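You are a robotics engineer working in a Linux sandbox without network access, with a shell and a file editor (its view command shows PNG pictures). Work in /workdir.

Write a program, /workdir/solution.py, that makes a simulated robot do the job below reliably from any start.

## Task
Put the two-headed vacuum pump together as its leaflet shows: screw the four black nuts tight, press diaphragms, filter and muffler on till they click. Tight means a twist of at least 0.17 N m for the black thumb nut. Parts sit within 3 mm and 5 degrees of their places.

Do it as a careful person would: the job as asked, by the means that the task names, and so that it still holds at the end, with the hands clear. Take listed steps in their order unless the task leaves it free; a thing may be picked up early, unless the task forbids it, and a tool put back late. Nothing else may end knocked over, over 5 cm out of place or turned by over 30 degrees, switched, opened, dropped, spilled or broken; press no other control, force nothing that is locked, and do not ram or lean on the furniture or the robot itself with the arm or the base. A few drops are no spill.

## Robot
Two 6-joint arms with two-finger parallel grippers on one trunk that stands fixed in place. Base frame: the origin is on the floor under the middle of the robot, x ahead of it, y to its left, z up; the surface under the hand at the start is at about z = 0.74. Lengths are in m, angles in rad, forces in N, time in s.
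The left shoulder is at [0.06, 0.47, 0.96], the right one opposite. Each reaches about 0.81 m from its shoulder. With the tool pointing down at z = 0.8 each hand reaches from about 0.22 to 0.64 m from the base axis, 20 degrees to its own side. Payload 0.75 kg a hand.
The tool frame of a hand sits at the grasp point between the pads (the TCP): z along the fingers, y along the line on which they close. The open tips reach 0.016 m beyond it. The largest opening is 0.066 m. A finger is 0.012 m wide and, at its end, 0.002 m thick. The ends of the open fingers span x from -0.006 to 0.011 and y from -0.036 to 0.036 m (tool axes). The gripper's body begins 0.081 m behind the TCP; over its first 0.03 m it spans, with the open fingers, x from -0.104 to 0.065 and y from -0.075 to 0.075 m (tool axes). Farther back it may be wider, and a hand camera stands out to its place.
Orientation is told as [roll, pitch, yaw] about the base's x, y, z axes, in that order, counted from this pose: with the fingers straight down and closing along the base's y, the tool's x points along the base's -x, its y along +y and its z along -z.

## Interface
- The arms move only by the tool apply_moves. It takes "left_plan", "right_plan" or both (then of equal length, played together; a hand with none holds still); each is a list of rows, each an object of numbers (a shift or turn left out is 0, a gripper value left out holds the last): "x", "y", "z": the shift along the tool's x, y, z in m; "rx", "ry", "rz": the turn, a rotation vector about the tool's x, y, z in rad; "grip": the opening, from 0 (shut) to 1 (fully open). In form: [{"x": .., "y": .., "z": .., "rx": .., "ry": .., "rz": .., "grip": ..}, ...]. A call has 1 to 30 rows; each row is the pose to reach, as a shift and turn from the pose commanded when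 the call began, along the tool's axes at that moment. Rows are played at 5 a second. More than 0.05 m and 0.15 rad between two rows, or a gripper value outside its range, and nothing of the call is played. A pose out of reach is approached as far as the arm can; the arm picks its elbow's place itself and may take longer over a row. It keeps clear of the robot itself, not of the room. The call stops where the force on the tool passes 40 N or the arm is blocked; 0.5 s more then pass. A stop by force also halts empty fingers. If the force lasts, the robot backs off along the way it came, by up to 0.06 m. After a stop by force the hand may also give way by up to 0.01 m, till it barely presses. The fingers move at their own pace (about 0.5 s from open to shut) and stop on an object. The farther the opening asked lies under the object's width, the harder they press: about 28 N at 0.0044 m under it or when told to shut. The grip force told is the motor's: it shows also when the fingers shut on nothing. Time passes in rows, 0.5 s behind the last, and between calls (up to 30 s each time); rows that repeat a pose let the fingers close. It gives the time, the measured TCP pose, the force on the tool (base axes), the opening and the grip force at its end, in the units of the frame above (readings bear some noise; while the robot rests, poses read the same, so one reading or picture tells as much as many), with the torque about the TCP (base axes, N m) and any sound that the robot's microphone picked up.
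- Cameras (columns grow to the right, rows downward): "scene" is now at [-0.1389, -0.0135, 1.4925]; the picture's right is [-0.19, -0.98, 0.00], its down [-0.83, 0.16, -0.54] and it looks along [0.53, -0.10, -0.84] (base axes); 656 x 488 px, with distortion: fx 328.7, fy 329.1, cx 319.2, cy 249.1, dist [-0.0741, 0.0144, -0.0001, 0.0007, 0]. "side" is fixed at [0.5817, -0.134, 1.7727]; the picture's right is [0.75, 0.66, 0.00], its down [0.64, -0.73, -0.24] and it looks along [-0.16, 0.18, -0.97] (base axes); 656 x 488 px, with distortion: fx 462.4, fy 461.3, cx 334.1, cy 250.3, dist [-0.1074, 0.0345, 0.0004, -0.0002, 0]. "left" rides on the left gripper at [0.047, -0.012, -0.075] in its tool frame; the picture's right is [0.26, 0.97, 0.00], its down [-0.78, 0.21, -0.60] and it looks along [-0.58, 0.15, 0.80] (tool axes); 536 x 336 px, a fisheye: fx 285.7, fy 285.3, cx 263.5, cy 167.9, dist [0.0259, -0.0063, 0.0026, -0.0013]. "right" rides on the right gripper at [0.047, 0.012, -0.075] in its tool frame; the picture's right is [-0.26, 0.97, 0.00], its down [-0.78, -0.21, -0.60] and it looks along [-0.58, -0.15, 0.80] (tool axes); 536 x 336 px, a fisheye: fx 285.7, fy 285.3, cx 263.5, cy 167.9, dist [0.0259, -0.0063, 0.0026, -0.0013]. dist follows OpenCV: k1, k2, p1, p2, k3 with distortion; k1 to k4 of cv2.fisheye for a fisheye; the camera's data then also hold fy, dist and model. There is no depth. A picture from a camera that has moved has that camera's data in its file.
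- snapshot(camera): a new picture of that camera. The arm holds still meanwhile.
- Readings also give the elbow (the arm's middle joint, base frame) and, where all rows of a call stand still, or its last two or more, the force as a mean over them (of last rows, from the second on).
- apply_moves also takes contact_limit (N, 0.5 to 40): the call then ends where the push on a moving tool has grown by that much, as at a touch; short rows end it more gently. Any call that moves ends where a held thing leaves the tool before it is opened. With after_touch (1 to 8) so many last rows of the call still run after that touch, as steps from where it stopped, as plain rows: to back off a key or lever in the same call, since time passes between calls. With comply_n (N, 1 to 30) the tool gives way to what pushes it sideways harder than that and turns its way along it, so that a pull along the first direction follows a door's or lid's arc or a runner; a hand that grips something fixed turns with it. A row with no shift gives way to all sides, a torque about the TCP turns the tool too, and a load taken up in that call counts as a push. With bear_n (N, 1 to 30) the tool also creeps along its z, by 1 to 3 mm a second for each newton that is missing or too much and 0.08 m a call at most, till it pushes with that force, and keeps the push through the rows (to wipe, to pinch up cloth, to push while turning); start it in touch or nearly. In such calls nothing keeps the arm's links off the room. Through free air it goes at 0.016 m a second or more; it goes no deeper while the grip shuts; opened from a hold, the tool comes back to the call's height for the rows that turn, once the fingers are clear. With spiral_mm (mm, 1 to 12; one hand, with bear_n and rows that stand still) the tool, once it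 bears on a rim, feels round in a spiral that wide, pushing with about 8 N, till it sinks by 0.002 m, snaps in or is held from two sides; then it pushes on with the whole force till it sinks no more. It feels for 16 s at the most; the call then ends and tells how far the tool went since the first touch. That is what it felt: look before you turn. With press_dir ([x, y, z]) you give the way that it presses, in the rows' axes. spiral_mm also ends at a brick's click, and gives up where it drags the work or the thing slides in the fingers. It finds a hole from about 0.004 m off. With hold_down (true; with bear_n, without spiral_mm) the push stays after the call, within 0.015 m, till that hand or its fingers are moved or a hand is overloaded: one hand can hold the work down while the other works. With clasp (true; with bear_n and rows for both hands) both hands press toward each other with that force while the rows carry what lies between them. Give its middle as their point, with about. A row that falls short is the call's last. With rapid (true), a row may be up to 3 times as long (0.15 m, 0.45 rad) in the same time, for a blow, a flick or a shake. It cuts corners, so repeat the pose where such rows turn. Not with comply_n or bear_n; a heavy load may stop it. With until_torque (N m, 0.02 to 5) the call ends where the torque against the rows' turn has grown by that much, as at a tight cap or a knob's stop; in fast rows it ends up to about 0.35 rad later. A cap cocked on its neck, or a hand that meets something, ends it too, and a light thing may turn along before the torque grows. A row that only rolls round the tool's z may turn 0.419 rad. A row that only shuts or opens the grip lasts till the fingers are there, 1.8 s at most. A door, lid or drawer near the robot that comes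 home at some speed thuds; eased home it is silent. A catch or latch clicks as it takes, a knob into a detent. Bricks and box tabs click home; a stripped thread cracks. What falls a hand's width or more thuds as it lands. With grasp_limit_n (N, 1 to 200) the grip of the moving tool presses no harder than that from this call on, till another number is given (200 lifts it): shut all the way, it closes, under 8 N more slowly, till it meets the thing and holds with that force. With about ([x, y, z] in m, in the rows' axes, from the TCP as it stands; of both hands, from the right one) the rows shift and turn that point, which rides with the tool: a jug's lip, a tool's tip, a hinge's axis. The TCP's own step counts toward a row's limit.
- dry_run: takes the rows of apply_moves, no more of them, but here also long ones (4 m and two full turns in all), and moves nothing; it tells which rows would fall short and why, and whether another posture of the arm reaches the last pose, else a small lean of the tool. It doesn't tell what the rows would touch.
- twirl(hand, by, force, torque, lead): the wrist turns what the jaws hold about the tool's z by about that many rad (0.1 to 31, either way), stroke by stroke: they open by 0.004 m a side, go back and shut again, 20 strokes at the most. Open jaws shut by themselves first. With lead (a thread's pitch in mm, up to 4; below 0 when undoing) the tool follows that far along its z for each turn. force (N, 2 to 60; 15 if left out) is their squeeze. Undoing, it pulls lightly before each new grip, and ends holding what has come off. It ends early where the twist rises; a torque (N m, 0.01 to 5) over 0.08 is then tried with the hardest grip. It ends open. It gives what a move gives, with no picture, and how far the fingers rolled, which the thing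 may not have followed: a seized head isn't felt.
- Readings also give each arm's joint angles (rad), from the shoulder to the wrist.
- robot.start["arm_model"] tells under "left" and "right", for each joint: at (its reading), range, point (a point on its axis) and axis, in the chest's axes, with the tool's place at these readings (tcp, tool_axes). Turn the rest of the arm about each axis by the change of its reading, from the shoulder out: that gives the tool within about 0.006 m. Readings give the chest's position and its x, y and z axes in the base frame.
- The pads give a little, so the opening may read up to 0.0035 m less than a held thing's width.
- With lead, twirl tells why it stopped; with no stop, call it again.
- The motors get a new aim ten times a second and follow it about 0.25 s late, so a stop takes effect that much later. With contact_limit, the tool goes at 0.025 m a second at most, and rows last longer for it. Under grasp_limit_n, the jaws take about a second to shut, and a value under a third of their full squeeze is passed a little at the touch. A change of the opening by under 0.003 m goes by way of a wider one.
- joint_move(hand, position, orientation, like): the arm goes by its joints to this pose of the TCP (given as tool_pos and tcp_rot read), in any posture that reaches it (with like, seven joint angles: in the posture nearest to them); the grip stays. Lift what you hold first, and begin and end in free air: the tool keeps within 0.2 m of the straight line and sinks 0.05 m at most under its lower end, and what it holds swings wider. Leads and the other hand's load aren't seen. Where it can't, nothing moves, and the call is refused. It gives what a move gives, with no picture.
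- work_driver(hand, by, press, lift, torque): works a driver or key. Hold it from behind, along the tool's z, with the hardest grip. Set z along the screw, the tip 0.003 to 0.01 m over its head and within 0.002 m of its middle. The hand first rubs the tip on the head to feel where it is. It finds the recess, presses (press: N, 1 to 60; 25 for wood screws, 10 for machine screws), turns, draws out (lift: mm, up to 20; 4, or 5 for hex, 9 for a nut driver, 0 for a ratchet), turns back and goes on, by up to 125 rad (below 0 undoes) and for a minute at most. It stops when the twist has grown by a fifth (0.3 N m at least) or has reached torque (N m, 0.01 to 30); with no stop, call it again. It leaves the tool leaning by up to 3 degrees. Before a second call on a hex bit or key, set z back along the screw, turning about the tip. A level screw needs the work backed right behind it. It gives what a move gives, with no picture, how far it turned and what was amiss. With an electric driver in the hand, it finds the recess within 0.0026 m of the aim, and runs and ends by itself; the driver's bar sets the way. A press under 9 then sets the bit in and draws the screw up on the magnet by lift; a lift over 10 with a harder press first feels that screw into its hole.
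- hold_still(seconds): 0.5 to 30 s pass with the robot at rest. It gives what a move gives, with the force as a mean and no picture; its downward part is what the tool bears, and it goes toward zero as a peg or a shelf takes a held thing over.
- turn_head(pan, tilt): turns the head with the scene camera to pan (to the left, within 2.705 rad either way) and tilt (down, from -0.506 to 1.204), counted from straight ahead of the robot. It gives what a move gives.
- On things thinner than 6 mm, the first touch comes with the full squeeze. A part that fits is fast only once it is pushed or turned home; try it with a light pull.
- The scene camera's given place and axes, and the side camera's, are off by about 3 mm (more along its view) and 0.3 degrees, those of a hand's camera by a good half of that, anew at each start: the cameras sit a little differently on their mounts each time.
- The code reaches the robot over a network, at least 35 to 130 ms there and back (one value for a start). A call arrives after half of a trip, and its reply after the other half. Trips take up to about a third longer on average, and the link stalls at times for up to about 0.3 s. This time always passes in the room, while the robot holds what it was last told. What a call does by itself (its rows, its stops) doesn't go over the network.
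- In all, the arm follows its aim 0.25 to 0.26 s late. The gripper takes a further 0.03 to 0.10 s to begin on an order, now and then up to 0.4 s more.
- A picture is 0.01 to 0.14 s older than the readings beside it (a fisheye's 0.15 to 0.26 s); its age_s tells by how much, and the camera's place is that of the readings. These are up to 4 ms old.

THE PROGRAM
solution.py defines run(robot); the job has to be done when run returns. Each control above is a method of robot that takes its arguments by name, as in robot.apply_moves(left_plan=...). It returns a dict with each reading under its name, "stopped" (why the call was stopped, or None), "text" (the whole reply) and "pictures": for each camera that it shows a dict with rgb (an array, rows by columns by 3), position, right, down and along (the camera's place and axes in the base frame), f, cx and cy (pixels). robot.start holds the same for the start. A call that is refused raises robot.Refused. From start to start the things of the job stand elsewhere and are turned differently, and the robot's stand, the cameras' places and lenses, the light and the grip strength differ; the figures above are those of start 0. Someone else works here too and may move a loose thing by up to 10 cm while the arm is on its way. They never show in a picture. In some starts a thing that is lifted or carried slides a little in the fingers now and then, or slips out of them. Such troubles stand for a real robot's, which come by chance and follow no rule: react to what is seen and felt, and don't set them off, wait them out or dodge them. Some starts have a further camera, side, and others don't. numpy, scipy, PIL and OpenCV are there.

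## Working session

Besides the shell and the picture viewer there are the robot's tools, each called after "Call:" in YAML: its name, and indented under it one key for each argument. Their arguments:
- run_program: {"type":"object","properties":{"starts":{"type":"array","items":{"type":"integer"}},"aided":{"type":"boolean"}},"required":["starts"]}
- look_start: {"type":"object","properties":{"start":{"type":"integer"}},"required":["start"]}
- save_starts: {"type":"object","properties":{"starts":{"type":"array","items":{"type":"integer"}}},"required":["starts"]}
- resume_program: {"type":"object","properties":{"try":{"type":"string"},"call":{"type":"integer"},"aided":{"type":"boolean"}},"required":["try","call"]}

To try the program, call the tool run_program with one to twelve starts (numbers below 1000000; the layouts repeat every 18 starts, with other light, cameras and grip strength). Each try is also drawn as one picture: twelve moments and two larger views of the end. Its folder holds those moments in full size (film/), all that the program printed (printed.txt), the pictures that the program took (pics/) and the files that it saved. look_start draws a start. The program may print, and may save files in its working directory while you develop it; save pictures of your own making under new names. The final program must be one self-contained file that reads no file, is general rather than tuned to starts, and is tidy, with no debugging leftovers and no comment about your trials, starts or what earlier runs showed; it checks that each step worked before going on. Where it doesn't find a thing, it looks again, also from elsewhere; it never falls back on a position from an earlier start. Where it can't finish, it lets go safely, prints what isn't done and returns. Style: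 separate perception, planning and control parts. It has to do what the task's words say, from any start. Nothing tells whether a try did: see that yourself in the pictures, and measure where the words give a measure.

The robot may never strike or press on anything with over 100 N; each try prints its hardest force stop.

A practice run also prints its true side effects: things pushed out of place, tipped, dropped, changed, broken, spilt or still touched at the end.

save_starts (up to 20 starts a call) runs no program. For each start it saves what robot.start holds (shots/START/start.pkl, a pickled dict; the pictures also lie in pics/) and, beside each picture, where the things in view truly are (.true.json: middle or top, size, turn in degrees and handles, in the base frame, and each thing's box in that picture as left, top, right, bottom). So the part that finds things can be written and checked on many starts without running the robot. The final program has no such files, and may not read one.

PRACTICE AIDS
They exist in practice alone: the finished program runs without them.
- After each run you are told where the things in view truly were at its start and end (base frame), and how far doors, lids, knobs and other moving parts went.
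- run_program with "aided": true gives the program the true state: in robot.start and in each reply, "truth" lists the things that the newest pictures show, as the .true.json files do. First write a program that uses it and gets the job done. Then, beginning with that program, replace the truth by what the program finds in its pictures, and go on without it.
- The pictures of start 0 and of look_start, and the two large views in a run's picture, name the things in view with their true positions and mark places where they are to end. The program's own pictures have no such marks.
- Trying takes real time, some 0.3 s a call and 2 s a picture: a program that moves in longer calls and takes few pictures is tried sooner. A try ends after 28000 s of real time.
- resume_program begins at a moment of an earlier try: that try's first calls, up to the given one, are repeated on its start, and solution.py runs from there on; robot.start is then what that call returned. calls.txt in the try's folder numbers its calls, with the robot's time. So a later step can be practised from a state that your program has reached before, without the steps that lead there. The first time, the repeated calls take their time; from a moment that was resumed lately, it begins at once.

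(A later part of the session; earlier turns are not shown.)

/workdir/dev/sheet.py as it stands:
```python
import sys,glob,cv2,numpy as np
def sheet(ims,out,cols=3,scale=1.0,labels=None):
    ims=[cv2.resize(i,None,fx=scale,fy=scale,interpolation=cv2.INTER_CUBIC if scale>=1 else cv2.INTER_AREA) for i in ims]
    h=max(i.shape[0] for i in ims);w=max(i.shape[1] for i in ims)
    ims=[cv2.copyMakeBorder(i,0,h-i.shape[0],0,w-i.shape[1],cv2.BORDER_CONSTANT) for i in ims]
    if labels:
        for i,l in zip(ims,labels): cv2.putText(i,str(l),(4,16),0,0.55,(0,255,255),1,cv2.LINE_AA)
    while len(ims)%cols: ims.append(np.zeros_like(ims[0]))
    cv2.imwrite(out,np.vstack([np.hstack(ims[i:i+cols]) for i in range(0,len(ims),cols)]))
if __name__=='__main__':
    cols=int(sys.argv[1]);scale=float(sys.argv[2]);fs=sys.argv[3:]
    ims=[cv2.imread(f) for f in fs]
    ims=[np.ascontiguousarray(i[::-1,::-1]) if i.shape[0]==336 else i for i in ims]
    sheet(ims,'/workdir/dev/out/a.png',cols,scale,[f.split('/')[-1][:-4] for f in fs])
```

Call:
run_program:
  starts: [136,137,138,139,140,141,142,143,144,145,146,147]
  aided: true

```text
start 136: the program ran to its end; ended at 200 s after 126 calls; force stops 3, the hardest at 40 N; side effects: none; picture: runs/042_start136/film.png
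truly, at the start (base frame, m): valve plate middle [0.55, 0.144, 0.745], turned -88.0 degrees; blue pump head middle [0.58, -0.322, 0.752], turned -121.0 degrees; valve plate middle [0.525, -0.192, 0.745], turned -87.0 degrees; red pump head middle [0.531, 0.235, 0.752], turned -79.0 degrees; link pipe middle [0.434, -0.031, 0.753], turned -68.0 degrees; pump diaphragm middle [0.655, 0.157, 0.747], turned -98.0 degrees; black thumb nut middle [0.377, 0.088, 0.747], turned -95.0 degrees; black thumb nut middle [0.308, 0.01, 0.747], turned -52.0 degrees; pump diaphragm middle [0.648, -0.097, 0.747], turned -96.0 degrees; black thumb nut middle [0.364, -0.028, 0.747], turned -112.0 degrees; black thumb nut middle [0.411, -0.232, 0.747], turned -106.0 degrees; inlet filter middle [0.735, -0.266, 0.76], turned -95.0 degrees; exhaust muffler middle [0.632, 0.268, 0.755], turned -82.0 degrees; pump drive middle [0.54, -0.025, 0.79], turned -90.0 degrees
truly, at the end (base frame, m): valve plate middle [0.55, 0.144, 0.745], turned -88.0 degrees; blue pump head middle [0.58, -0.322, 0.752], turned -121.0 degrees; valve plate middle [0.534, -0.106, 0.832], turned -88.0 degrees; red pump head middle [0.531, 0.235, 0.752], turned -79.0 degrees; link pipe middle [0.434, -0.031, 0.753], turned -68.0 degrees; pump diaphragm middle [0.53, 0.049, 0.808], turned -136.0 degrees; black thumb nut middle [0.377, 0.088, 0.747], turned -95.0 degrees; black thumb nut middle [0.308, 0.01, 0.747], turned -52.0 degrees; pump diaphragm middle [0.534, -0.091, 0.808], turned -157.0 degrees; black thumb nut middle [0.364, -0.028, 0.747], turned -112.0 degrees; black thumb nut middle [0.411, -0.232, 0.747], turned -106.0 degrees; inlet filter middle [0.735, -0.266, 0.76], turned -95.0 degrees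; exhaust muffler middle [0.632, 0.268, 0.755], turned -82.0 degrees; ejector silencer middle [0.43, -0.575, 0.754], turned -90.0 degrees; cup stem middle [0.56, -0.445, 0.769], turned 90.0 degrees; cup stem middle [0.56, -0.485, 0.769], turned 90.0 degrees
Not done: right valve plate, left valve plate, red head, blue head, far left nut, near left nut, far right nut, near right nut, link pipe, inlet filter, exhaust muffler.
END calls 126 t 200.2 cpu 38.139976598

start 137: the program ran to its end; ended at 258 s after 176 calls; force stops 0; side effects: none; picture: runs/042_start137/film.png
truly, at the start (base frame, m): valve plate middle [0.529, 0.131, 0.745], turned -95.0 degrees; blue pump head middle [0.573, -0.281, 0.752], turned -103.0 degrees; valve plate middle [0.568, -0.178, 0.745], turned -89.0 degrees; red pump head middle [0.564, 0.236, 0.752], turned -103.0 degrees; link pipe middle [0.413, -0.01, 0.753], turned -104.0 degrees; pump diaphragm middle [0.665, 0.102, 0.747], turned -83.0 degrees; black thumb nut middle [0.429, 0.092, 0.747], turned -88.0 degrees; black thumb nut middle [0.41, 0.182, 0.747], turned -81.0 degrees; pump diaphragm middle [0.668, -0.164, 0.747], turned -104.0 degrees; black thumb nut middle [0.359, -0.107, 0.747], turned -88.0 degrees; black thumb nut middle [0.442, -0.154, 0.747], turned -91.0 degrees; inlet filter middle [0.693, -0.308, 0.76], turned -98.0 degrees; exhaust muffler middle [0.719, 0.231, 0.755], turned -83.0 degrees; pump drive middle [0.54, -0.025, 0.79], turned -90.0 degrees
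truly, at the end (base frame, m): valve plate middle [0.529, 0.131, 0.745], turned -95.0 degrees; blue pump head middle [0.573, -0.281, 0.752], turned -103.0 degrees; valve plate middle [0.54, -0.095, 0.811], turned -90.0 degrees; red pump head middle [0.564, 0.236, 0.752], turned -103.0 degrees; link pipe middle [0.415, -0.009, 0.753], turned -105.0 degrees; pump diaphragm middle [0.54, 0.045, 0.808], turned -118.0 degrees; black thumb nut middle [0.429, 0.092, 0.747], turned -88.0 degrees; black thumb nut middle [0.41, 0.182, 0.747], turned -81.0 degrees; pump diaphragm middle [0.54, -0.095, 0.808], turned -57.0 degrees; black thumb nut middle [0.359, -0.107, 0.747], turned -88.0 degrees; black thumb nut middle [0.442, -0.154, 0.747], turned -91.0 degrees; inlet filter middle [0.693, -0.308, 0.76], turned -98.0 degrees; exhaust muffler middle [0.719, 0.231, 0.755], turned -83.0 degrees; ejector silencer middle [0.43, -0.575, 0.754], turned -90.0 degrees; cup stem middle [0.56, -0.445, 0.769], turned 90.0 degrees; cup stem middle [0.56, -0.485, 0.769], turned 90.0 degrees
Not done: right valve plate, left valve plate, red head, blue head, far left nut, near left nut, far right nut, near right nut, link pipe, inlet filter, exhaust muffler.
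END calls 176 t 257.9 cpu 33.984927148

start 138: the program ran to its end; ended at 167 s after 116 calls; force stops 0; side effects: none; picture: runs/042_start138/film.png
truly, at the start (base frame, m): valve plate middle [0.542, 0.154, 0.745], turned -100.0 degrees; blue pump head middle [0.507, -0.283, 0.752], turned -98.0 degrees; valve plate middle [0.519, -0.2, 0.745], turned -86.0 degrees; red pump head middle [0.569, 0.243, 0.752], turned -81.0 degrees; link pipe middle [0.443, -0.04, 0.753], turned -88.0 degrees; pump diaphragm middle [0.64, 0.161, 0.747], turned -94.0 degrees; black thumb nut middle [0.341, -0.016, 0.747], turned -115.0 degrees; black thumb nut middle [0.439, 0.068, 0.747], turned -93.0 degrees; pump diaphragm middle [0.67, -0.189, 0.747], turned -82.0 degrees; black thumb nut middle [0.395, -0.126, 0.747], turned -60.0 degrees; black thumb nut middle [0.306, -0.064, 0.747], turned -64.0 degrees; inlet filter middle [0.606, -0.307, 0.76], turned -122.0 degrees; exhaust muffler middle [0.664, 0.254, 0.755], turned -76.0 degrees; pump drive middle [0.54, -0.025, 0.79], turned -90.0 degrees
truly, at the end (base frame, m): valve plate middle [0.542, 0.154, 0.745], turned -100.0 degrees; blue pump head middle [0.507, -0.283, 0.752], turned -98.0 degrees; valve plate middle [0.504, -0.186, 0.745], turned -88.0 degrees; red pump head middle [0.569, 0.243, 0.752], turned -81.0 degrees; link pipe middle [0.443, -0.04, 0.753], turned -88.0 degrees; pump diaphragm middle [0.54, 0.045, 0.808], turned -138.0 degrees; black thumb nut middle [0.341, -0.016, 0.747], turned -115.0 degrees; black thumb nut middle [0.439, 0.068, 0.747], turned -93.0 degrees; pump diaphragm middle [0.54, -0.095, 0.808], turned -38.0 degrees; black thumb nut middle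 [0.395, -0.126, 0.747], turned -60.0 degrees; black thumb nut middle [0.306, -0.064, 0.747], turned -64.0 degrees; inlet filter middle [0.606, -0.307, 0.76], turned -122.0 degrees; exhaust muffler middle [0.664, 0.254, 0.755], turned -76.0 degrees; ejector silencer middle [0.43, -0.575, 0.754], turned -90.0 degrees; cup stem middle [0.56, -0.445, 0.769], turned 90.0 degrees; cup stem middle [0.56, -0.485, 0.769], turned 90.0 degrees
Not done: right valve plate, left valve plate, red head, blue head, far left nut, near left nut, far right nut, near right nut, link pipe, inlet filter, exhaust muffler.
END calls 116 t 166.6 cpu 14.886538424

start 139: the program ran to its end; ended at 199 s after 136 calls; force stops 3, the hardest at 40 N; side effects: none; picture: runs/042_start139/film.png
truly, at the start (base frame, m): valve plate middle [0.531, 0.133, 0.745], turned -88.0 degrees; blue pump head middle [0.543, -0.291, 0.752], turned -120.0 degrees; valve plate middle [0.552, -0.193, 0.745], turned -83.0 degrees; red pump head middle [0.575, 0.224, 0.752], turned -102.0 degrees; link pipe middle [0.442, -0.018, 0.753], turned -75.0 degrees; pump diaphragm middle [0.642, 0.139, 0.747], turned -74.0 degrees; black thumb nut middle [0.339, -0.028, 0.747], turned -80.0 degrees; black thumb nut middle [0.326, 0.066, 0.747], turned -106.0 degrees; pump diaphragm middle [0.633, -0.103, 0.747], turned -92.0 degrees; black thumb nut middle [0.384, -0.145, 0.747], turned -105.0 degrees; black thumb nut middle [0.362, -0.084, 0.747], turned -84.0 degrees; inlet filter middle [0.662, -0.223, 0.76], turned -86.0 degrees; exhaust muffler middle [0.695, 0.259, 0.755], turned -93.0 degrees; pump drive middle [0.54, -0.025, 0.79], turned -90.0 degrees
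truly, at the end (base frame, m): valve plate middle [0.531, 0.133, 0.745], turned -88.0 degrees; blue pump head middle [0.543, -0.291, 0.752], turned -120.0 degrees; valve plate middle [0.536, -0.147, 0.749], turned -89.0 degrees; red pump head middle [0.575, 0.224, 0.752], turned -102.0 degrees; link pipe middle [0.442, -0.018, 0.753], turned -75.0 degrees; pump diaphragm middle [0.53, 0.051, 0.808], turned -114.0 degrees; black thumb nut middle [0.339, -0.028, 0.747], turned -80.0 degrees; black thumb nut middle [0.326, 0.066, 0.747], turned -106.0 degrees; pump diaphragm middle [0.534, -0.089, 0.808], turned -87.0 degrees; black thumb nut middle [0.384, -0.145, 0.747], turned -105.0 degrees; black thumb nut middle [0.362, -0.084, 0.747], turned -84.0 degrees; inlet filter middle [0.662, -0.223, 0.76], turned -86.0 degrees; exhaust muffler middle [0.695, 0.259, 0.755], turned -93.0 degrees; ejector silencer middle [0.43, -0.575, 0.754], turned -90.0 degrees; cup stem middle [0.56, -0.445, 0.769], turned 90.0 degrees; cup stem middle [0.56, -0.485, 0.769], turned 90.0 degrees
Not done: right valve plate, left valve plate, red head, blue head, far left nut, near left nut, far right nut, near right nut, link pipe, inlet filter, exhaust muffler.
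END calls 136 t 199.0 cpu 30.823405094

start 140: the program ran to its end; ended at 297 s after 206 calls; force stops 0; side effects: none; picture: runs/042_start140/film.png
truly, at the start (base frame, m): valve plate middle [0.545, 0.137, 0.745], turned -82.0 degrees; blue pump head middle [0.464, -0.285, 0.752], turned -68.0 degrees; valve plate middle [0.526, -0.19, 0.745], turned -82.0 degrees; red pump head middle [0.465, 0.247, 0.752], turned -95.0 degrees; link pipe middle [0.443, -0.035, 0.753], turned -92.0 degrees; pump diaphragm middle [0.655, 0.1, 0.747], turned -62.0 degrees; black thumb nut middle [0.371, 0.022, 0.747], turned -116.0 degrees; black thumb nut middle [0.447, 0.135, 0.747], turned -100.0 degrees; pump diaphragm middle [0.636, -0.13, 0.747], turned -97.0 degrees; black thumb nut middle [0.369, -0.091, 0.747], turned -107.0 degrees; black thumb nut middle [0.422, -0.188, 0.747], turned -54.0 degrees; inlet filter middle [0.698, -0.297, 0.76], turned -86.0 degrees; exhaust muffler middle [0.677, 0.185, 0.755], turned -93.0 degrees; pump drive middle [0.54, -0.025, 0.79], turned -90.0 degrees
truly, at the end (base frame, m): valve plate middle [0.529, 0.013, 0.814], turned -80.0 degrees; blue pump head middle [0.464, -0.285, 0.752], turned -68.0 degrees; valve plate middle [0.54, -0.094, 0.811], turned -90.0 degrees; red pump head middle [0.465, 0.247, 0.752], turned -95.0 degrees; link pipe middle [0.458, -0.043, 0.753], turned -111.0 degrees; pump diaphragm middle [0.54, 0.045, 0.808], turned -98.0 degrees; black thumb nut middle [0.355, 0.016, 0.747], turned -139.0 degrees; black thumb nut middle [0.447, 0.135, 0.747], turned -100.0 degrees; pump diaphragm middle [0.54, -0.095, 0.808], turned -90.0 degrees; black thumb nut middle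 [0.369, -0.091, 0.747], turned -107.0 degrees; black thumb nut middle [0.422, -0.188, 0.747], turned -54.0 degrees; inlet filter middle [0.698, -0.297, 0.76], turned -86.0 degrees; exhaust muffler middle [0.677, 0.185, 0.755], turned -93.0 degrees; ejector silencer middle [0.43, -0.575, 0.754], turned -90.0 degrees; cup stem middle [0.56, -0.445, 0.769], turned 90.0 degrees; cup stem middle [0.56, -0.485, 0.769], turned 90.0 degrees
Not done: left valve plate, red head, blue head, far left nut, near left nut, far right nut, near right nut, link pipe, inlet filter, exhaust muffler.
END calls 206 t 296.6 cpu 39.925970083

start 141: the program ran to its end; ended at 316 s after 215 calls; force stops 0; side effects: none; picture: runs/042_start141/film.png
truly, at the start (base frame, m): valve plate middle [0.566, 0.152, 0.745], turned -93.0 degrees; blue pump head middle [0.556, -0.31, 0.752], turned -83.0 degrees; valve plate middle [0.547, -0.2, 0.745], turned -112.0 degrees; red pump head middle [0.573, 0.244, 0.752], turned -80.0 degrees; link pipe middle [0.415, -0.017, 0.753], turned -82.0 degrees; pump diaphragm middle [0.665, 0.139, 0.747], turned -86.0 degrees; black thumb nut middle [0.391, 0.09, 0.747], turned -120.0 degrees; black thumb nut middle [0.346, 0.108, 0.747], turned -94.0 degrees; pump diaphragm middle [0.661, -0.163, 0.747], turned -112.0 degrees; black thumb nut middle [0.4, -0.112, 0.747], turned -118.0 degrees; black thumb nut middle [0.46, -0.236, 0.747], turned -72.0 degrees; inlet filter middle [0.641, -0.326, 0.76], turned -93.0 degrees; exhaust muffler middle [0.682, 0.251, 0.755], turned -113.0 degrees; pump drive middle [0.54, -0.025, 0.79], turned -90.0 degrees
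truly, at the end (base frame, m): valve plate middle [0.541, 0.046, 0.811], turned -90.0 degrees; blue pump head middle [0.556, -0.31, 0.752], turned -83.0 degrees; valve plate middle [0.539, -0.096, 0.811], turned -90.0 degrees; red pump head middle [0.446, -0.01, 0.75], turned 111.0 degrees; link pipe middle [0.321, -0.029, 0.748], turned -19.0 degrees; pump diaphragm middle [0.54, 0.045, 0.808], turned -126.0 degrees; black thumb nut middle [0.391, 0.09, 0.747], turned -120.0 degrees; black thumb nut middle [0.346, 0.108, 0.747], turned -94.0 degrees; pump diaphragm middle [0.54, -0.095, 0.808], turned -67.0 degrees; black thumb nut middle [0.4, -0.112, 0.747], turned -118.0 degrees; black thumb nut middle [0.46, -0.236, 0.747], turned -72.0 degrees; inlet filter middle [0.641, -0.326, 0.76], turned -93.0 degrees; exhaust muffler middle [0.682, 0.251, 0.755], turned -113.0 degrees; ejector silencer middle [0.43, -0.575, 0.754], turned -90.0 degrees; cup stem middle [0.56, -0.445, 0.769], turned 90.0 degrees; cup stem middle [0.56, -0.485, 0.769], turned 90.0 degrees
Not done: red head, blue head, far left nut, near left nut, far right nut, near right nut, link pipe, inlet filter, exhaust muffler.
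END calls 215 t 315.8 cpu 34.925578206

start 142: the program ran to its end; ended at 452 s after 302 calls; force stops 0; side effects: none; picture: runs/042_start142/film.png
truly, at the start (base frame, m): valve plate middle [0.561, 0.151, 0.745], turned -87.0 degrees; blue pump head middle [0.547, -0.283, 0.752], turned -91.0 degrees; valve plate middle [0.525, -0.181, 0.745], turned -97.0 degrees; red pump head middle [0.472, 0.253, 0.752], turned -91.0 degrees; link pipe middle [0.431, -0.029, 0.753], turned -67.0 degrees; pump diaphragm middle [0.636, 0.07, 0.747], turned -79.0 degrees; black thumb nut middle [0.476, 0.143, 0.747], turned -100.0 degrees; black thumb nut middle [0.358, 0.088, 0.747], turned -121.0 degrees; pump diaphragm middle [0.666, -0.2, 0.747], turned -90.0 degrees; black thumb nut middle [0.358, -0.062, 0.747], turned -88.0 degrees; black thumb nut middle [0.413, -0.153, 0.747], turned -120.0 degrees; inlet filter middle [0.633, -0.31, 0.76], turned -64.0 degrees; exhaust muffler middle [0.613, 0.261, 0.755], turned -82.0 degrees; pump drive middle [0.54, -0.025, 0.79], turned -90.0 degrees
truly, at the end (base frame, m): valve plate middle [0.54, 0.045, 0.811], turned -90.0 degrees; blue pump head middle [0.539, 0.046, 0.828], turned -90.0 degrees; valve plate middle [0.539, -0.095, 0.811], turned 90.0 degrees; red pump head middle [0.539, -0.095, 0.828], turned -90.0 degrees; link pipe middle [0.435, -0.029, 0.753], turned -70.0 degrees; pump diaphragm middle [0.54, 0.045, 0.808], turned -90.0 degrees; black thumb nut middle [0.476, 0.143, 0.747], turned -100.0 degrees; black thumb nut middle [0.358, 0.088, 0.747], turned -121.0 degrees; pump diaphragm middle [0.54, -0.095, 0.808], turned -45.0 degrees; black thumb nut middle [0.358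, -0.062, 0.747], turned -88.0 degrees; black thumb nut middle [0.413, -0.153, 0.747], turned -120.0 degrees; inlet filter middle [0.633, -0.31, 0.76], turned -64.0 degrees; exhaust muffler middle [0.613, 0.261, 0.755], turned -82.0 degrees; cup stem middle [0.56, -0.445, 0.769], turned 90.0 degrees; ejector silencer middle [0.43, -0.575, 0.754], turned -90.0 degrees; cup stem middle [0.56, -0.485, 0.769], turned 90.0 degrees
Not done: far left nut, near left nut, far right nut, near right nut, link pipe, inlet filter, exhaust muffler.
END calls 302 t 452.4 cpu 82.421224238

start 143: the program ran to its end; ended at 232 s after 151 calls; force stops 12, the hardest at 40 N; side effects: none; picture: runs/042_start143/film.png
truly, at the start (base frame, m): valve plate middle [0.578, 0.137, 0.745], turned -93.0 degrees; blue pump head middle [0.479, -0.288, 0.752], turned -104.0 degrees; valve plate middle [0.541, -0.185, 0.745], turned -99.0 degrees; red pump head middle [0.566, 0.234, 0.752], turned -111.0 degrees; link pipe middle [0.439, -0.014, 0.753], turned -86.0 degrees; pump diaphragm middle [0.674, 0.103, 0.747], turned -85.0 degrees; black thumb nut middle [0.486, 0.118, 0.747], turned -77.0 degrees; black thumb nut middle [0.342, 0.101, 0.747], turned -64.0 degrees; pump diaphragm middle [0.658, -0.18, 0.747], turned -76.0 degrees; black thumb nut middle [0.382, -0.138, 0.747], turned -76.0 degrees; black thumb nut middle [0.384, -0.053, 0.747], turned -63.0 degrees; inlet filter middle [0.583, -0.325, 0.76], turned -114.0 degrees; exhaust muffler middle [0.667, 0.173, 0.755], turned -77.0 degrees; pump drive middle [0.54, -0.025, 0.79], turned -90.0 degrees
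truly, at the end (base frame, m): valve plate middle [0.578, 0.137, 0.745], turned -93.0 degrees; blue pump head middle [0.479, -0.288, 0.752], turned -104.0 degrees; valve plate middle [0.541, -0.185, 0.745], turned -99.0 degrees; red pump head middle [0.566, 0.234, 0.752], turned -111.0 degrees; link pipe middle [0.447, 0.083, 0.756], turned -132.0 degrees; pump diaphragm middle [0.658, 0.008, 0.747], turned -78.0 degrees; black thumb nut middle [0.486, 0.117, 0.747], turned -77.0 degrees; black thumb nut middle [0.342, 0.101, 0.747], turned -64.0 degrees; pump diaphragm middle [0.492, 0.052, 0.808], turned -40.0 degrees; black thumb nut middle [0.382, -0.138, 0.747], turned -76.0 degrees; black thumb nut middle [0.384, -0.053, 0.747], turned -63.0 degrees; inlet filter middle [0.583, -0.325, 0.76], turned -114.0 degrees; exhaust muffler middle [0.667, 0.173, 0.755], turned -77.0 degrees; ejector silencer middle [0.43, -0.575, 0.754], turned -90.0 degrees; cup stem middle [0.56, -0.445, 0.769], turned 90.0 degrees; cup stem middle [0.56, -0.485, 0.769], turned 90.0 degrees
Stopped: no pump diaphragm is to be had for the right diaphragm.
Not done: right diaphragm, right valve plate, left valve plate, red head, blue head, far left nut, near left nut, far right nut, near right nut, link pipe, inlet filter, exhaust muffler.
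END calls 151 t 232.2 cpu 63.716799038

start 144: the program ran to its end; ended at 290 s after 197 calls; force stops 6, the hardest at 40 N; side effects: none; picture: runs/042_start144/film.png
truly, at the start (base frame, m): valve plate middle [0.576, 0.18, 0.745], turned -80.0 degrees; blue pump head middle [0.501, -0.281, 0.752], turned -69.0 degrees; valve plate middle [0.539, -0.185, 0.745], turned -87.0 degrees; red pump head middle [0.451, 0.224, 0.752], turned -92.0 degrees; link pipe middle [0.443, -0.018, 0.753], turned -90.0 degrees; pump diaphragm middle [0.668, 0.145, 0.747], turned -90.0 degrees; black thumb nut middle [0.367, 0.07, 0.747], turned -114.0 degrees; black thumb nut middle [0.449, 0.145, 0.747], turned -57.0 degrees; pump diaphragm middle [0.662, -0.094, 0.747], turned -116.0 degrees; black thumb nut middle [0.361, -0.104, 0.747], turned -77.0 degrees; black thumb nut middle [0.425, -0.155, 0.747], turned -90.0 degrees; inlet filter middle [0.649, -0.21, 0.76], turned -104.0 degrees; exhaust muffler middle [0.664, 0.228, 0.755], turned -58.0 degrees; pump drive middle [0.54, -0.025, 0.79], turned -90.0 degrees
truly, at the end (base frame, m): valve plate middle [0.406, 0.006, 0.76], turned -79.0 degrees; blue pump head middle [0.501, -0.281, 0.752], turned -69.0 degrees; valve plate middle [0.52, -0.082, 0.811], turned -87.0 degrees; red pump head middle [0.451, 0.224, 0.752], turned -92.0 degrees; link pipe middle [0.443, -0.018, 0.753], turned -90.0 degrees; pump diaphragm middle [0.514, 0.059, 0.808], turned -127.0 degrees; black thumb nut middle [0.367, 0.07, 0.747], turned -114.0 degrees; black thumb nut middle [0.449, 0.145, 0.747], turned -57.0 degrees; pump diaphragm middle [0.521, -0.081, 0.808], turned -93.0 degrees; black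 thumb nut middle [0.361, -0.104, 0.747], turned -77.0 degrees; black thumb nut middle [0.425, -0.155, 0.747], turned -90.0 degrees; inlet filter middle [0.649, -0.21, 0.76], turned -104.0 degrees; exhaust muffler middle [0.664, 0.228, 0.755], turned -58.0 degrees; ejector silencer middle [0.43, -0.575, 0.754], turned -90.0 degrees; cup stem middle [0.56, -0.445, 0.769], turned 90.0 degrees; cup stem middle [0.56, -0.485, 0.769], turned 90.0 degrees
Not done: left valve plate, red head, blue head, far left nut, near left nut, far right nut, near right nut, link pipe, inlet filter, exhaust muffler.
END calls 197 t 289.5 cpu 54.123291895

start 145: the program ran to its end; ended at 424 s after 301 calls; force stops 0; side effects: none; picture: runs/042_start145/film.png
truly, at the start (base frame, m): valve plate middle [0.532, 0.132, 0.745], turned -92.0 degrees; blue pump head middle [0.51, -0.309, 0.752], turned -103.0 degrees; valve plate middle [0.535, -0.211, 0.745], turned -70.0 degrees; red pump head middle [0.535, 0.236, 0.752], turned -82.0 degrees; link pipe middle [0.405, -0.035, 0.753], turned -84.0 degrees; pump diaphragm middle [0.668, 0.112, 0.747], turned -74.0 degrees; black thumb nut middle [0.366, 0.068, 0.747], turned -98.0 degrees; black thumb nut middle [0.44, 0.154, 0.747], turned -99.0 degrees; pump diaphragm middle [0.65, -0.146, 0.747], turned -109.0 degrees; black thumb nut middle [0.353, -0.056, 0.747], turned -96.0 degrees; black thumb nut middle [0.324, -0.124, 0.747], turned -89.0 degrees; inlet filter middle [0.616, -0.333, 0.76], turned -118.0 degrees; exhaust muffler middle [0.625, 0.211, 0.755], turned -84.0 degrees; pump drive middle [0.54, -0.025, 0.79], turned -90.0 degrees
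truly, at the end (base frame, m): valve plate middle [0.54, 0.044, 0.811], turned 90.0 degrees; blue pump head middle [0.51, -0.309, 0.752], turned -103.0 degrees; valve plate middle [0.54, -0.095, 0.811], turned -90.0 degrees; red pump head middle [0.476, 0.152, 0.761], turned -75.0 degrees; link pipe middle [0.405, -0.035, 0.753], turned -84.0 degrees; pump diaphragm middle [0.54, 0.045, 0.808], turned -114.0 degrees; black thumb nut middle [0.366, 0.068, 0.747], turned -98.0 degrees; black thumb nut middle [0.434, 0.147, 0.749], turned -86.0 degrees; pump diaphragm middle [0.54, -0.095, 0.808], turned -84.0 degrees; black thumb nut middle [0.353, -0.056, 0.747], turned -96.0 degrees; black thumb nut middle [0.324, -0.124, 0.747], turned -89.0 degrees; inlet filter middle [0.616, -0.333, 0.76], turned -118.0 degrees; exhaust muffler middle [0.625, 0.211, 0.755], turned -84.0 degrees; ejector silencer middle [0.43, -0.575, 0.754], turned -90.0 degrees; cup stem middle [0.56, -0.445, 0.769], turned 90.0 degrees; cup stem middle [0.56, -0.485, 0.769], turned 90.0 degrees
Not done: red head, blue head, far left nut, near left nut, far right nut, near right nut, link pipe, inlet filter, exhaust muffler.
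END calls 301 t 423.8 cpu 77.451444007

start 146: the program ran to its end; ended at 177 s after 117 calls; force stops 0; side effects: none; picture: runs/042_start146/film.png
truly, at the start (base frame, m): valve plate middle [0.562, 0.126, 0.745], turned -87.0 degrees; blue pump head middle [0.536, -0.295, 0.752], turned -52.0 degrees; valve plate middle [0.559, -0.192, 0.745], turned -96.0 degrees; red pump head middle [0.555, 0.225, 0.752], turned -102.0 degrees; link pipe middle [0.419, -0.005, 0.753], turned -73.0 degrees; pump diaphragm middle [0.659, 0.138, 0.747], turned -66.0 degrees; black thumb nut middle [0.416, 0.098, 0.747], turned -106.0 degrees; black thumb nut middle [0.327, 0.085, 0.747], turned -85.0 degrees; pump diaphragm middle [0.658, -0.21, 0.747], turned -109.0 degrees; black thumb nut middle [0.35, -0.019, 0.747], turned -127.0 degrees; black thumb nut middle [0.416, -0.23, 0.747], turned -123.0 degrees; inlet filter middle [0.621, -0.306, 0.76], turned -91.0 degrees; exhaust muffler middle [0.699, 0.257, 0.755], turned -116.0 degrees; pump drive middle [0.54, -0.025, 0.79], turned -90.0 degrees
truly, at the end (base frame, m): valve plate middle [0.562, 0.126, 0.745], turned -87.0 degrees; blue pump head middle [0.536, -0.295, 0.752], turned -52.0 degrees; valve plate middle [0.537, -0.182, 0.745], turned 95.0 degrees; red pump head middle [0.555, 0.225, 0.752], turned -102.0 degrees; link pipe middle [0.419, -0.005, 0.753], turned -73.0 degrees; pump diaphragm middle [0.54, 0.045, 0.808], turned -106.0 degrees; black thumb nut middle [0.416, 0.098, 0.747], turned -106.0 degrees; black thumb nut middle [0.327, 0.085, 0.747], turned -85.0 degrees; pump diaphragm middle [0.54, -0.095, 0.808], turned -120.0 degrees; black thumb nut middle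 [0.35, -0.019, 0.747], turned -127.0 degrees; black thumb nut middle [0.416, -0.23, 0.747], turned -123.0 degrees; inlet filter middle [0.621, -0.306, 0.76], turned -91.0 degrees; exhaust muffler middle [0.699, 0.257, 0.755], turned -116.0 degrees; ejector silencer middle [0.43, -0.575, 0.754], turned -90.0 degrees; cup stem middle [0.56, -0.445, 0.769], turned 90.0 degrees; cup stem middle [0.56, -0.485, 0.769], turned 90.0 degrees
Not done: right valve plate, left valve plate, red head, blue head, far left nut, near left nut, far right nut, near right nut, link pipe, inlet filter, exhaust muffler.
END calls 117 t 176.9 cpu 13.608452523

start 147: the program ran to its end; ended at 160 s after 115 calls; force stops 0; side effects: none; picture: runs/042_start147/film.png
truly, at the start (base frame, m): valve plate middle [0.566, 0.133, 0.745], turned -85.0 degrees; blue pump head middle [0.511, -0.325, 0.752], turned -103.0 degrees; valve plate middle [0.548, -0.224, 0.745], turned -104.0 degrees; red pump head middle [0.455, 0.22, 0.752], turned -86.0 degrees; link pipe middle [0.389, -0.008, 0.753], turned -78.0 degrees; pump diaphragm middle [0.661, 0.103, 0.747], turned -100.0 degrees; black thumb nut middle [0.478, 0.141, 0.747], turned -70.0 degrees; black thumb nut middle [0.376, 0.107, 0.747], turned -123.0 degrees; pump diaphragm middle [0.662, -0.205, 0.747], turned -78.0 degrees; black thumb nut middle [0.444, -0.098, 0.747], turned -70.0 degrees; black thumb nut middle [0.36, -0.14, 0.747], turned -120.0 degrees; inlet filter middle [0.63, -0.326, 0.76], turned -111.0 degrees; exhaust muffler middle [0.631, 0.251, 0.755], turned -84.0 degrees; pump drive middle [0.54, -0.025, 0.79], turned -90.0 degrees
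truly, at the end (base frame, m): valve plate middle [0.566, 0.133, 0.745], turned -85.0 degrees; blue pump head middle [0.511, -0.325, 0.752], turned -103.0 degrees; valve plate middle [0.55, -0.156, 0.749], turned -83.0 degrees; red pump head middle [0.455, 0.22, 0.752], turned -86.0 degrees; link pipe middle [0.389, -0.008, 0.753], turned -78.0 degrees; pump diaphragm middle [0.54, 0.045, 0.808], turned -126.0 degrees; black thumb nut middle [0.478, 0.141, 0.747], turned -70.0 degrees; black thumb nut middle [0.376, 0.107, 0.747], turned -123.0 degrees; pump diaphragm middle [0.54, -0.095, 0.808], turned -97.0 degrees; black thumb nut middle [0.444, -0.098, 0.747], turned -70.0 degrees; black thumb nut middle [0.36, -0.14, 0.747], turned -120.0 degrees; inlet filter middle [0.63, -0.326, 0.76], turned -111.0 degrees; exhaust muffler middle [0.631, 0.251, 0.755], turned -84.0 degrees; ejector silencer middle [0.43, -0.575, 0.754], turned -90.0 degrees; cup stem middle [0.56, -0.445, 0.769], turned 90.0 degrees; cup stem middle [0.56, -0.485, 0.769], turned 90.0 degrees
Not done: right valve plate, left valve plate, red head, blue head, far left nut, near left nut, far right nut, near right nut, link pipe, inlet filter, exhaust muffler.
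END calls 115 t 160.4 cpu 13.965532982
```

```bash
cd /workdir; for s in 136 137 138 139 140 141 142 144 145 146 147; do echo "== $s"; grep -E "^FALL|^FELL" runs/042_start$s/log.txt | cut -c1-260; done; echo; cut -c1-200 runs/042_start143/log.txt | tail -n +8 | grep -v "PLACE" | head -90
```

```text
== 136
FALL row 6 of 7
FELL valve plate BAD [('valve plate', [0.534, -0.106, 0.832], -88.0, 54, [0.806, 0.857])]
== 137
FALL row 3 of 5
FELL valve plate fine []
FALL row 6 of 7
FELL valve plate BAD [('valve plate', [0.54, -0.095, 0.811], -90.0, 0, [0.806, 0.816])]
== 138
FALL row 2 of 4
FELL valve plate BAD [('pump diaphragm', [0.54, 0.045, 0.808], -138.0, 0, [0.801, 0.816]), ('pump diaphragm', [0.54, -0.095, 0.808], -38.0, 0, [0.801, 0.816])]
== 139
FALL row 3 of 5
FELL valve plate BAD [('valve plate', [0.536, -0.147, 0.749], -89.0, 8, [0.74, 0.758])]
== 140
FALL row 1 of 3
FELL valve plate fine []
FALL row 5 of 7
FELL valve plate fine []
FALL row 6 of 8
FELL valve plate BAD [('valve plate', [0.529, 0.013, 0.814], -80.0, 14, [0.797, 0.831])]
== 141
FALL row 4 of 6
FELL red pump head fine []
FALL row 7 of 9
FELL red pump head BAD [('red pump head', [0.446, -0.01, 0.75], 111.0, 171, [0.732, 0.769]), ('link pipe', [0.321, -0.029, 0.748], -19.0, 90, [0.74, 0.757])]
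== 142
FALL row 2 of 4
FELL valve plate fine []
FALL row 11 of 13
FELL blue pump head fine []
== 144
FALL row 3 of 5
FELL valve plate fine []
FALL row 5 of 7
FELL valve plate BAD [('valve plate', [0.406, 0.006, 0.76], -79.0, 17, [0.74, 0.781])]
== 145
FALL row 3 of 5
FELL valve plate fine []
FALL row 2 of 3
FELL valve plate fine []
FALL row 1 of 2
FELL valve plate fine []
FALL row 1 of 3
FELL valve plate fine []
FALL row 5 of 7
FELL red pump head BAD [('red pump head', [0.476, 0.152, 0.761], -75.0, 10, [0.74, 0.783]), ('black thumb nut', [0.434, 0.147, 0.749], -86.0, 10, [0.739, 0.759])]
== 146
FALL row 3 of 5
FELL valve plate BAD [('valve plate', [0.537, -0.182, 0.745], 95.0, 180, [0.74, 0.75]), ('pump diaphragm', [0.54, -0.095, 0.808], -120.0, 0, [0.801, 0.816])]
== 147
FALL row 5 of 7
FELL valve plate BAD [('valve plate', [0.55, -0.156, 0.749], -83.0, 7, [0.74, 0.758]), ('pump diaphragm', [0.54, -0.095, 0.808], -97.0, 0, [0.801, 0.816])]

== CHECKPOINT 20 t35.0 cpu14 wall75 left diaphragm: pump diaphragm from [673. 104.] L cost 17 tilt 44 hold 0 to [538.  46. 802.]
 look v0023 t48.0 l B0.80 jump [-0.4  1.9 -0.6 -0.1 -0.  -0.1] 
 look v0025 t49.6 l B0.81 jump [ 0.  -0.4 -0.1 -0.1  0.1  0. ] muff71:0.6 | GONE pump diaphragm [670.77  98.24]
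left diaphragm: the pump diaphragm is no longer where it was; trying again.
 look v0028 t52.3 l B0.85 jump [ 0.1 -0.1  0.4 -0.   0.1  0.1] muff65:0.7 | NEW pump diaphragm [655.92   9.46]
== CHECKPOINT 28 t52.3 cpu29 wall116 left diaphragm: link pipe from [437. -12.] L cost 25 tilt 44 hold 1 to [652.  29. 752.]
 look v0032 t71.5 l B0.65 jump [-0.   1.  -0.5  0.1 -0.   0.2] driv468:0.6 head26:0.7
 look v0034 t73.1 l B0.62 jump [-0.  -0.2 -0.1 -0.   0.1  0. ] driv393:0.6 head33:0.5
 look v0037 t75.4 l B0.57 jump [-0.3  0.   0.1  0.   0.1 -0. ] driv372:0.6 plat39:0.7 head29:0.5
 look v0041 t78.9 l B0.59 jump [ 0.3 -0.1  0.  -0.   0.1 -0. ] driv305:0.6 pipe57:0.6 | grip [-25.5 -10.8  60. ] at [-101.1   11.9   16.9    0.3   -0.4 -176.5] TRUE [-100.   10.   16.] yaw 4 tilt 0 h2
  RAKE pump diaphragm [656.   9. 740.] pull [-37.  73.   0.]
   ! call 43 t=82.1 stopped in row 2 (left hand): the held thing left the tool; the commanded pose is now the measured one ['stopped in row 2 (left hand): the held thing left the tool; the commanded p
left diaphragm: the link pipe slipped out of the fingers; trying again.
 look v0046 t84.6 l B0.80 jump [-0.3  0.2  0.2  0.  -0.  -0.1] 
  ANCHOR c47 l adriftTrue miss [ 1.5  1.2 -4.3] st0.366
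 overlook v0049 [(' drive', 538.0, -24.0), (' plate', 537.0, -184.0), (' plate', 577.0, 138.0), ('p head', 564.0, 236.0), ('phragm', 655.0, -179.0), ('uffler', 665.0, 174.0), ('mb nut', 484.0, 119.0),
== CHECKPOINT 49 t90.6 cpu35 wall175 left diaphragm: pump drive from [538. -24.] L cost 3 tilt 20 hold 0 to [498. -29. 740.]
 look v0051 t98.7 l B0.81 jump [ 0.2 -0.6 -0.1  0.1 -0.1 -0. ] 
 look v0053 t100.3 l B0.75 jump [ 0.  -0.1  0.2  0.1  0.2  0.1] nut49:0.7
 look v0055 t102.0 l B0.73 jump [-0.1 -0.1  0.1 -0.  -0.1  0. ] 
   ! call 59 t=107.2 stopped in row 5 (left hand): the force on the tool passed its limit at 40 N (the readings are from after the stop); the commanded pose is now the measured one ['stopped in row 5 
   ! call 60 t=108.6 stopped in row 5 (left hand): the force on the tool passed its limit at 40 N (the readings are from after the stop); the commanded pose is now the measured one ['stopped in row 5 
   ! call 61 t=110.0 stopped in row 5 (left hand): the force on the tool passed its limit at 40 N (the readings are from after the stop); the commanded pose is now the measured one ['stopped in row 5 
    press c62 0.0 [0. 0. 0.] F [-15.  18.  -3.]
 look v0065 t113.6 l B0.87 jump [-0.   0.2 -0.2  0.  -0.1 -0. ] nut46:0.6
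== CHECKPOINT 65 t113.6 cpu40 wall217 left diaphragm: pump drive from [532. -22.] L cost 2 tilt 16 hold 0 to [498. -29. 740.]
  ANCHOR c66 l adriftTrue miss [ -2.4   2.2 -11.3] st0.576
 look v0068 t119.8 l B0.85 jump [ 0.  -0.1 -0.1 -0.  -0.   0. ] nut45:0.6
 look v0070 t121.9 l B0.74 jump [-0.2 -0.3 -0.1  0.   0.1  0. ] nut49:0.5
 look v0073 t124.4 l B0.73 jump [-0.  -0.1  0.   0.   0.   0. ] 
   ! call 75 t=127.6 stopped in row 5 (left hand): the force on the tool passed its limit at 40 N (the readings are from after the stop); the commanded pose is now the measured one ['stopped in row 5 
   ! call 76 t=128.9 stopped in row 4 (left hand): the force on the tool passed its limit at 40 N (the readings are from after the stop); the commanded pose is now the measured one ['stopped in row 4 
   ! call 77 t=130.3 stopped in row 5 (left hand): the force on the tool passed its limit at 40 N (the readings are from after the stop); the commanded pose is now the measured one ['stopped in row 5 
    press c78 0.0 [0. 0. 0.] F [-18.  20.  -2.]
 look v0081 t134.6 l B0.85 jump [-0.1  0.2  0.2  0.  -0.1 -0. ] nut46:0.4
== CHECKPOINT 81 t134.6 cpu45 wall260 left diaphragm: pump drive from [526. -20.] L cost 2 tilt 16 hold 0 to [498. -29. 740.]
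  ANCHOR c82 l adriftTrue miss [ -4.8   2.1 -11.2] st0.573
 look v0084 t140.8 l B0.86 jump [ 0.2 -0.3  0.  -0.  -0.1 -0. ] nut46:0.5
 look v0086 t142.6 l B0.73 jump [-0.2 -0.3 -0.2  0.1  0.1  0.1] nut50:0.4
 look v0091 t147.1 l B0.72 jump [0.1 0.1 0.3 0.  0.1 0. ] nut54:0.4
   ! call 93 t=149.9 stopped in row 5 (left hand): the force on the tool passed its limit at 40 N (the readings are from after the stop); the commanded pose is now the measured one ['stopped in row 5 
   ! call 94 t=151.3 stopped in row 5 (left hand): the force on the tool passed its limit at 40 N (the readings are from after the stop); the commanded pose is now the measured one ['stopped in row 5 
   ! call 95 t=152.9 stopped in row 5 (left hand): the force on the tool passed its limit at 40 N (the readings are from after the stop); the commanded pose is now the measured one ['stopped in row 5 
    press c96 0.0 [0. 0. 0.] F [-19.  18.  -0.]
 look v0099 t157.2 l B0.84 jump [-0.1  0.2  0.  -0.1 -0.1  0. ]  | GONE black thumb nut [484.13 118.59]
== CHECKPOINT 99 t157.2 cpu51 wall312 left diaphragm: pump drive from [515. -18.] L cost 2 tilt 12 hold 0 to [498. -19. 740.]
  ANCHOR c100 l adriftTrue miss [ -7.4   0.3 -10.2] st0.576
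 look v0102 t163.4 l B0.81 jump [ 0.7 -0.2  0.6 -0.1 -0.2 -0. ] 
 look v0104 t165.3 l B0.73 jump [-0.6 -0.4 -0.3  0.   0.2  0. ] 
 look v0106 t167.1 l B0.69 jump [-0.2  0.   0.3  0.   0.1  0.1] driv559:0.7
   ! call 108 t=170.5 stopped in row 4 (left hand): the force on the tool passed its limit at 40 N (the readings are from after the stop); the commanded pose is now the measured one ['stopped in row 4
   ! call 109 t=171.9 stopped in row 4 (left hand): the force on the tool passed its limit at 40 N (the readings are from after the stop); the commanded pose is now the measured one ['stopped in row 4
   ! call 110 t=173.2 stopped in row 4 (left hand): the force on the tool passed its limit at 40 N (the readings are from after the stop); the commanded pose is now the measured one ['stopped in row 4
    press c111 0.0 [0. 0. 0.] F [-8.  7. -1.]
 look v0114 t177.3 l B0.86 jump [ 0.1  0.1 -0.6  0.1 -0.1  0. ] 
== CHECKPOINT 114 t177.3 cpu57 wall352 left diaphragm: pump diaphragm from [ 655. -179.] R cost 10 tilt 32 hold 0 to [490.  53. 802.]
  ANCHOR c116 l adriftTrue miss [-4.5 -0.1 -6.9] st0.369
 look v0120 t192.9 r B0.83 jump [ 0.2 -0.2 -0.8  0.1  0.1  0.2] 
 look v0122 t194.6 r B0.81 jump [-0.1 -0.5  0.  -0.   0.  -0.2] 
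 look v0126 t198.0 r B0.82 jump [-0.1 -0.1  0.4  0.1  0.1 -0.1] 
 look v0131 t202.5 r B0.81 jump [ 0.3 -0.  -0.2 -0.  -0.1  0.2] diap77:0.7 | grip [ 9.9  0.1 21.5] at [ 116.5 -190.1   11.3    0.     0.4   79.6] TRUE [ 116. -189.   11.] yaw 4 tilt 1 h15
 look v0135 t208.9 r B0.83 jump [-0.9  0.5  0.7  0.2  0.   0. ] diap77:0.8 | grip [ 9.9  0.1 21.4] at [ -4.2  69.   88.3   0.4   0.1 115. ] TRUE [-4. 70. 88.] yaw 39 tilt 1 h16
 look v0137 t210.6 r B0.79 jump [-0.1 -0.   0.1  0.  -0.1 -0.1] diap77:0.8 | grip [10.   0.1 21.3] at [ -1.4  69.5  70.7   0.2   0.1 115.1] TRUE [-1. 70. 71.] yaw 39 tilt 1 h15
    settle c139 True [-0.4 70.3 70.4] F [-5. -6.  3.]
    press c141 3 [-0.7 69.3 63.3] F [6. 6. 6.]
   ! call 142 t=216.6 None ['heard: snap']
    press c143 1.5 [-0.3 69.4 60.5] F [10. 10.  8.]
 look v0146 t220.5 r B0.80 jump [ 0.   0.2  0.4  0.1 -0.1 -0. ] diap119:0.8 | grip  at [ -0.1  69.6  61.5  -0.2  -1.1 115. ] TRUE [-1. 70. 61.] yaw 39 tilt 0 h15
== CHECKPOINT 146 t220.5 cpu60 wall434 secure left diaphragm
Stopped: no pump diaphragm is to be had for the right diaphragm.
 look v0149 t226.8 r B0.84 jump [-0.2 -0.2 -0.4 -0.1  0.   0.1] 
Not done: right diaphragm, right valve plate, left valve plate, red head, blue head, far left nut, near left nut, far right nut, near right nut, link pipe, inlet filter, exhaust muffler.
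END calls 151 t 232.2 cpu 63.716799038
```

```bash
cd /workdir; R=runs/042_start143; python3 dev/sheet.py 3 0.62 $R/v0032.jpg $R/v0037.jpg $R/v0041.jpg $R/v0046.jpg $R/v0049.jpg $R/v0051.jpg; sed -n '38,47p' $R/calls.txt | cut -c1-600; grep "look v0041" $R/log.txt
```

```text
38 76.6 s apply_moves
39 77.6 s apply_moves
40 78.9 s apply_moves
41 79.0 s snapshot
42 81.2 s apply_moves
43 82.1 s apply_moves
44 83.1 s apply_moves
45 84.6 s apply_moves
46 84.7 s snapshot
47 89.8 s apply_moves
 look v0041 t78.9 l B0.59 jump [ 0.3 -0.1  0.  -0.   0.1 -0. ] driv305:0.6 pipe57:0.6 | grip [-25.5 -10.8  60. ] at [-101.1   11.9   16.9    0.3   -0.4 -176.5] TRUE [-100.   10.   16.] yaw 4 tilt 0 h27
```

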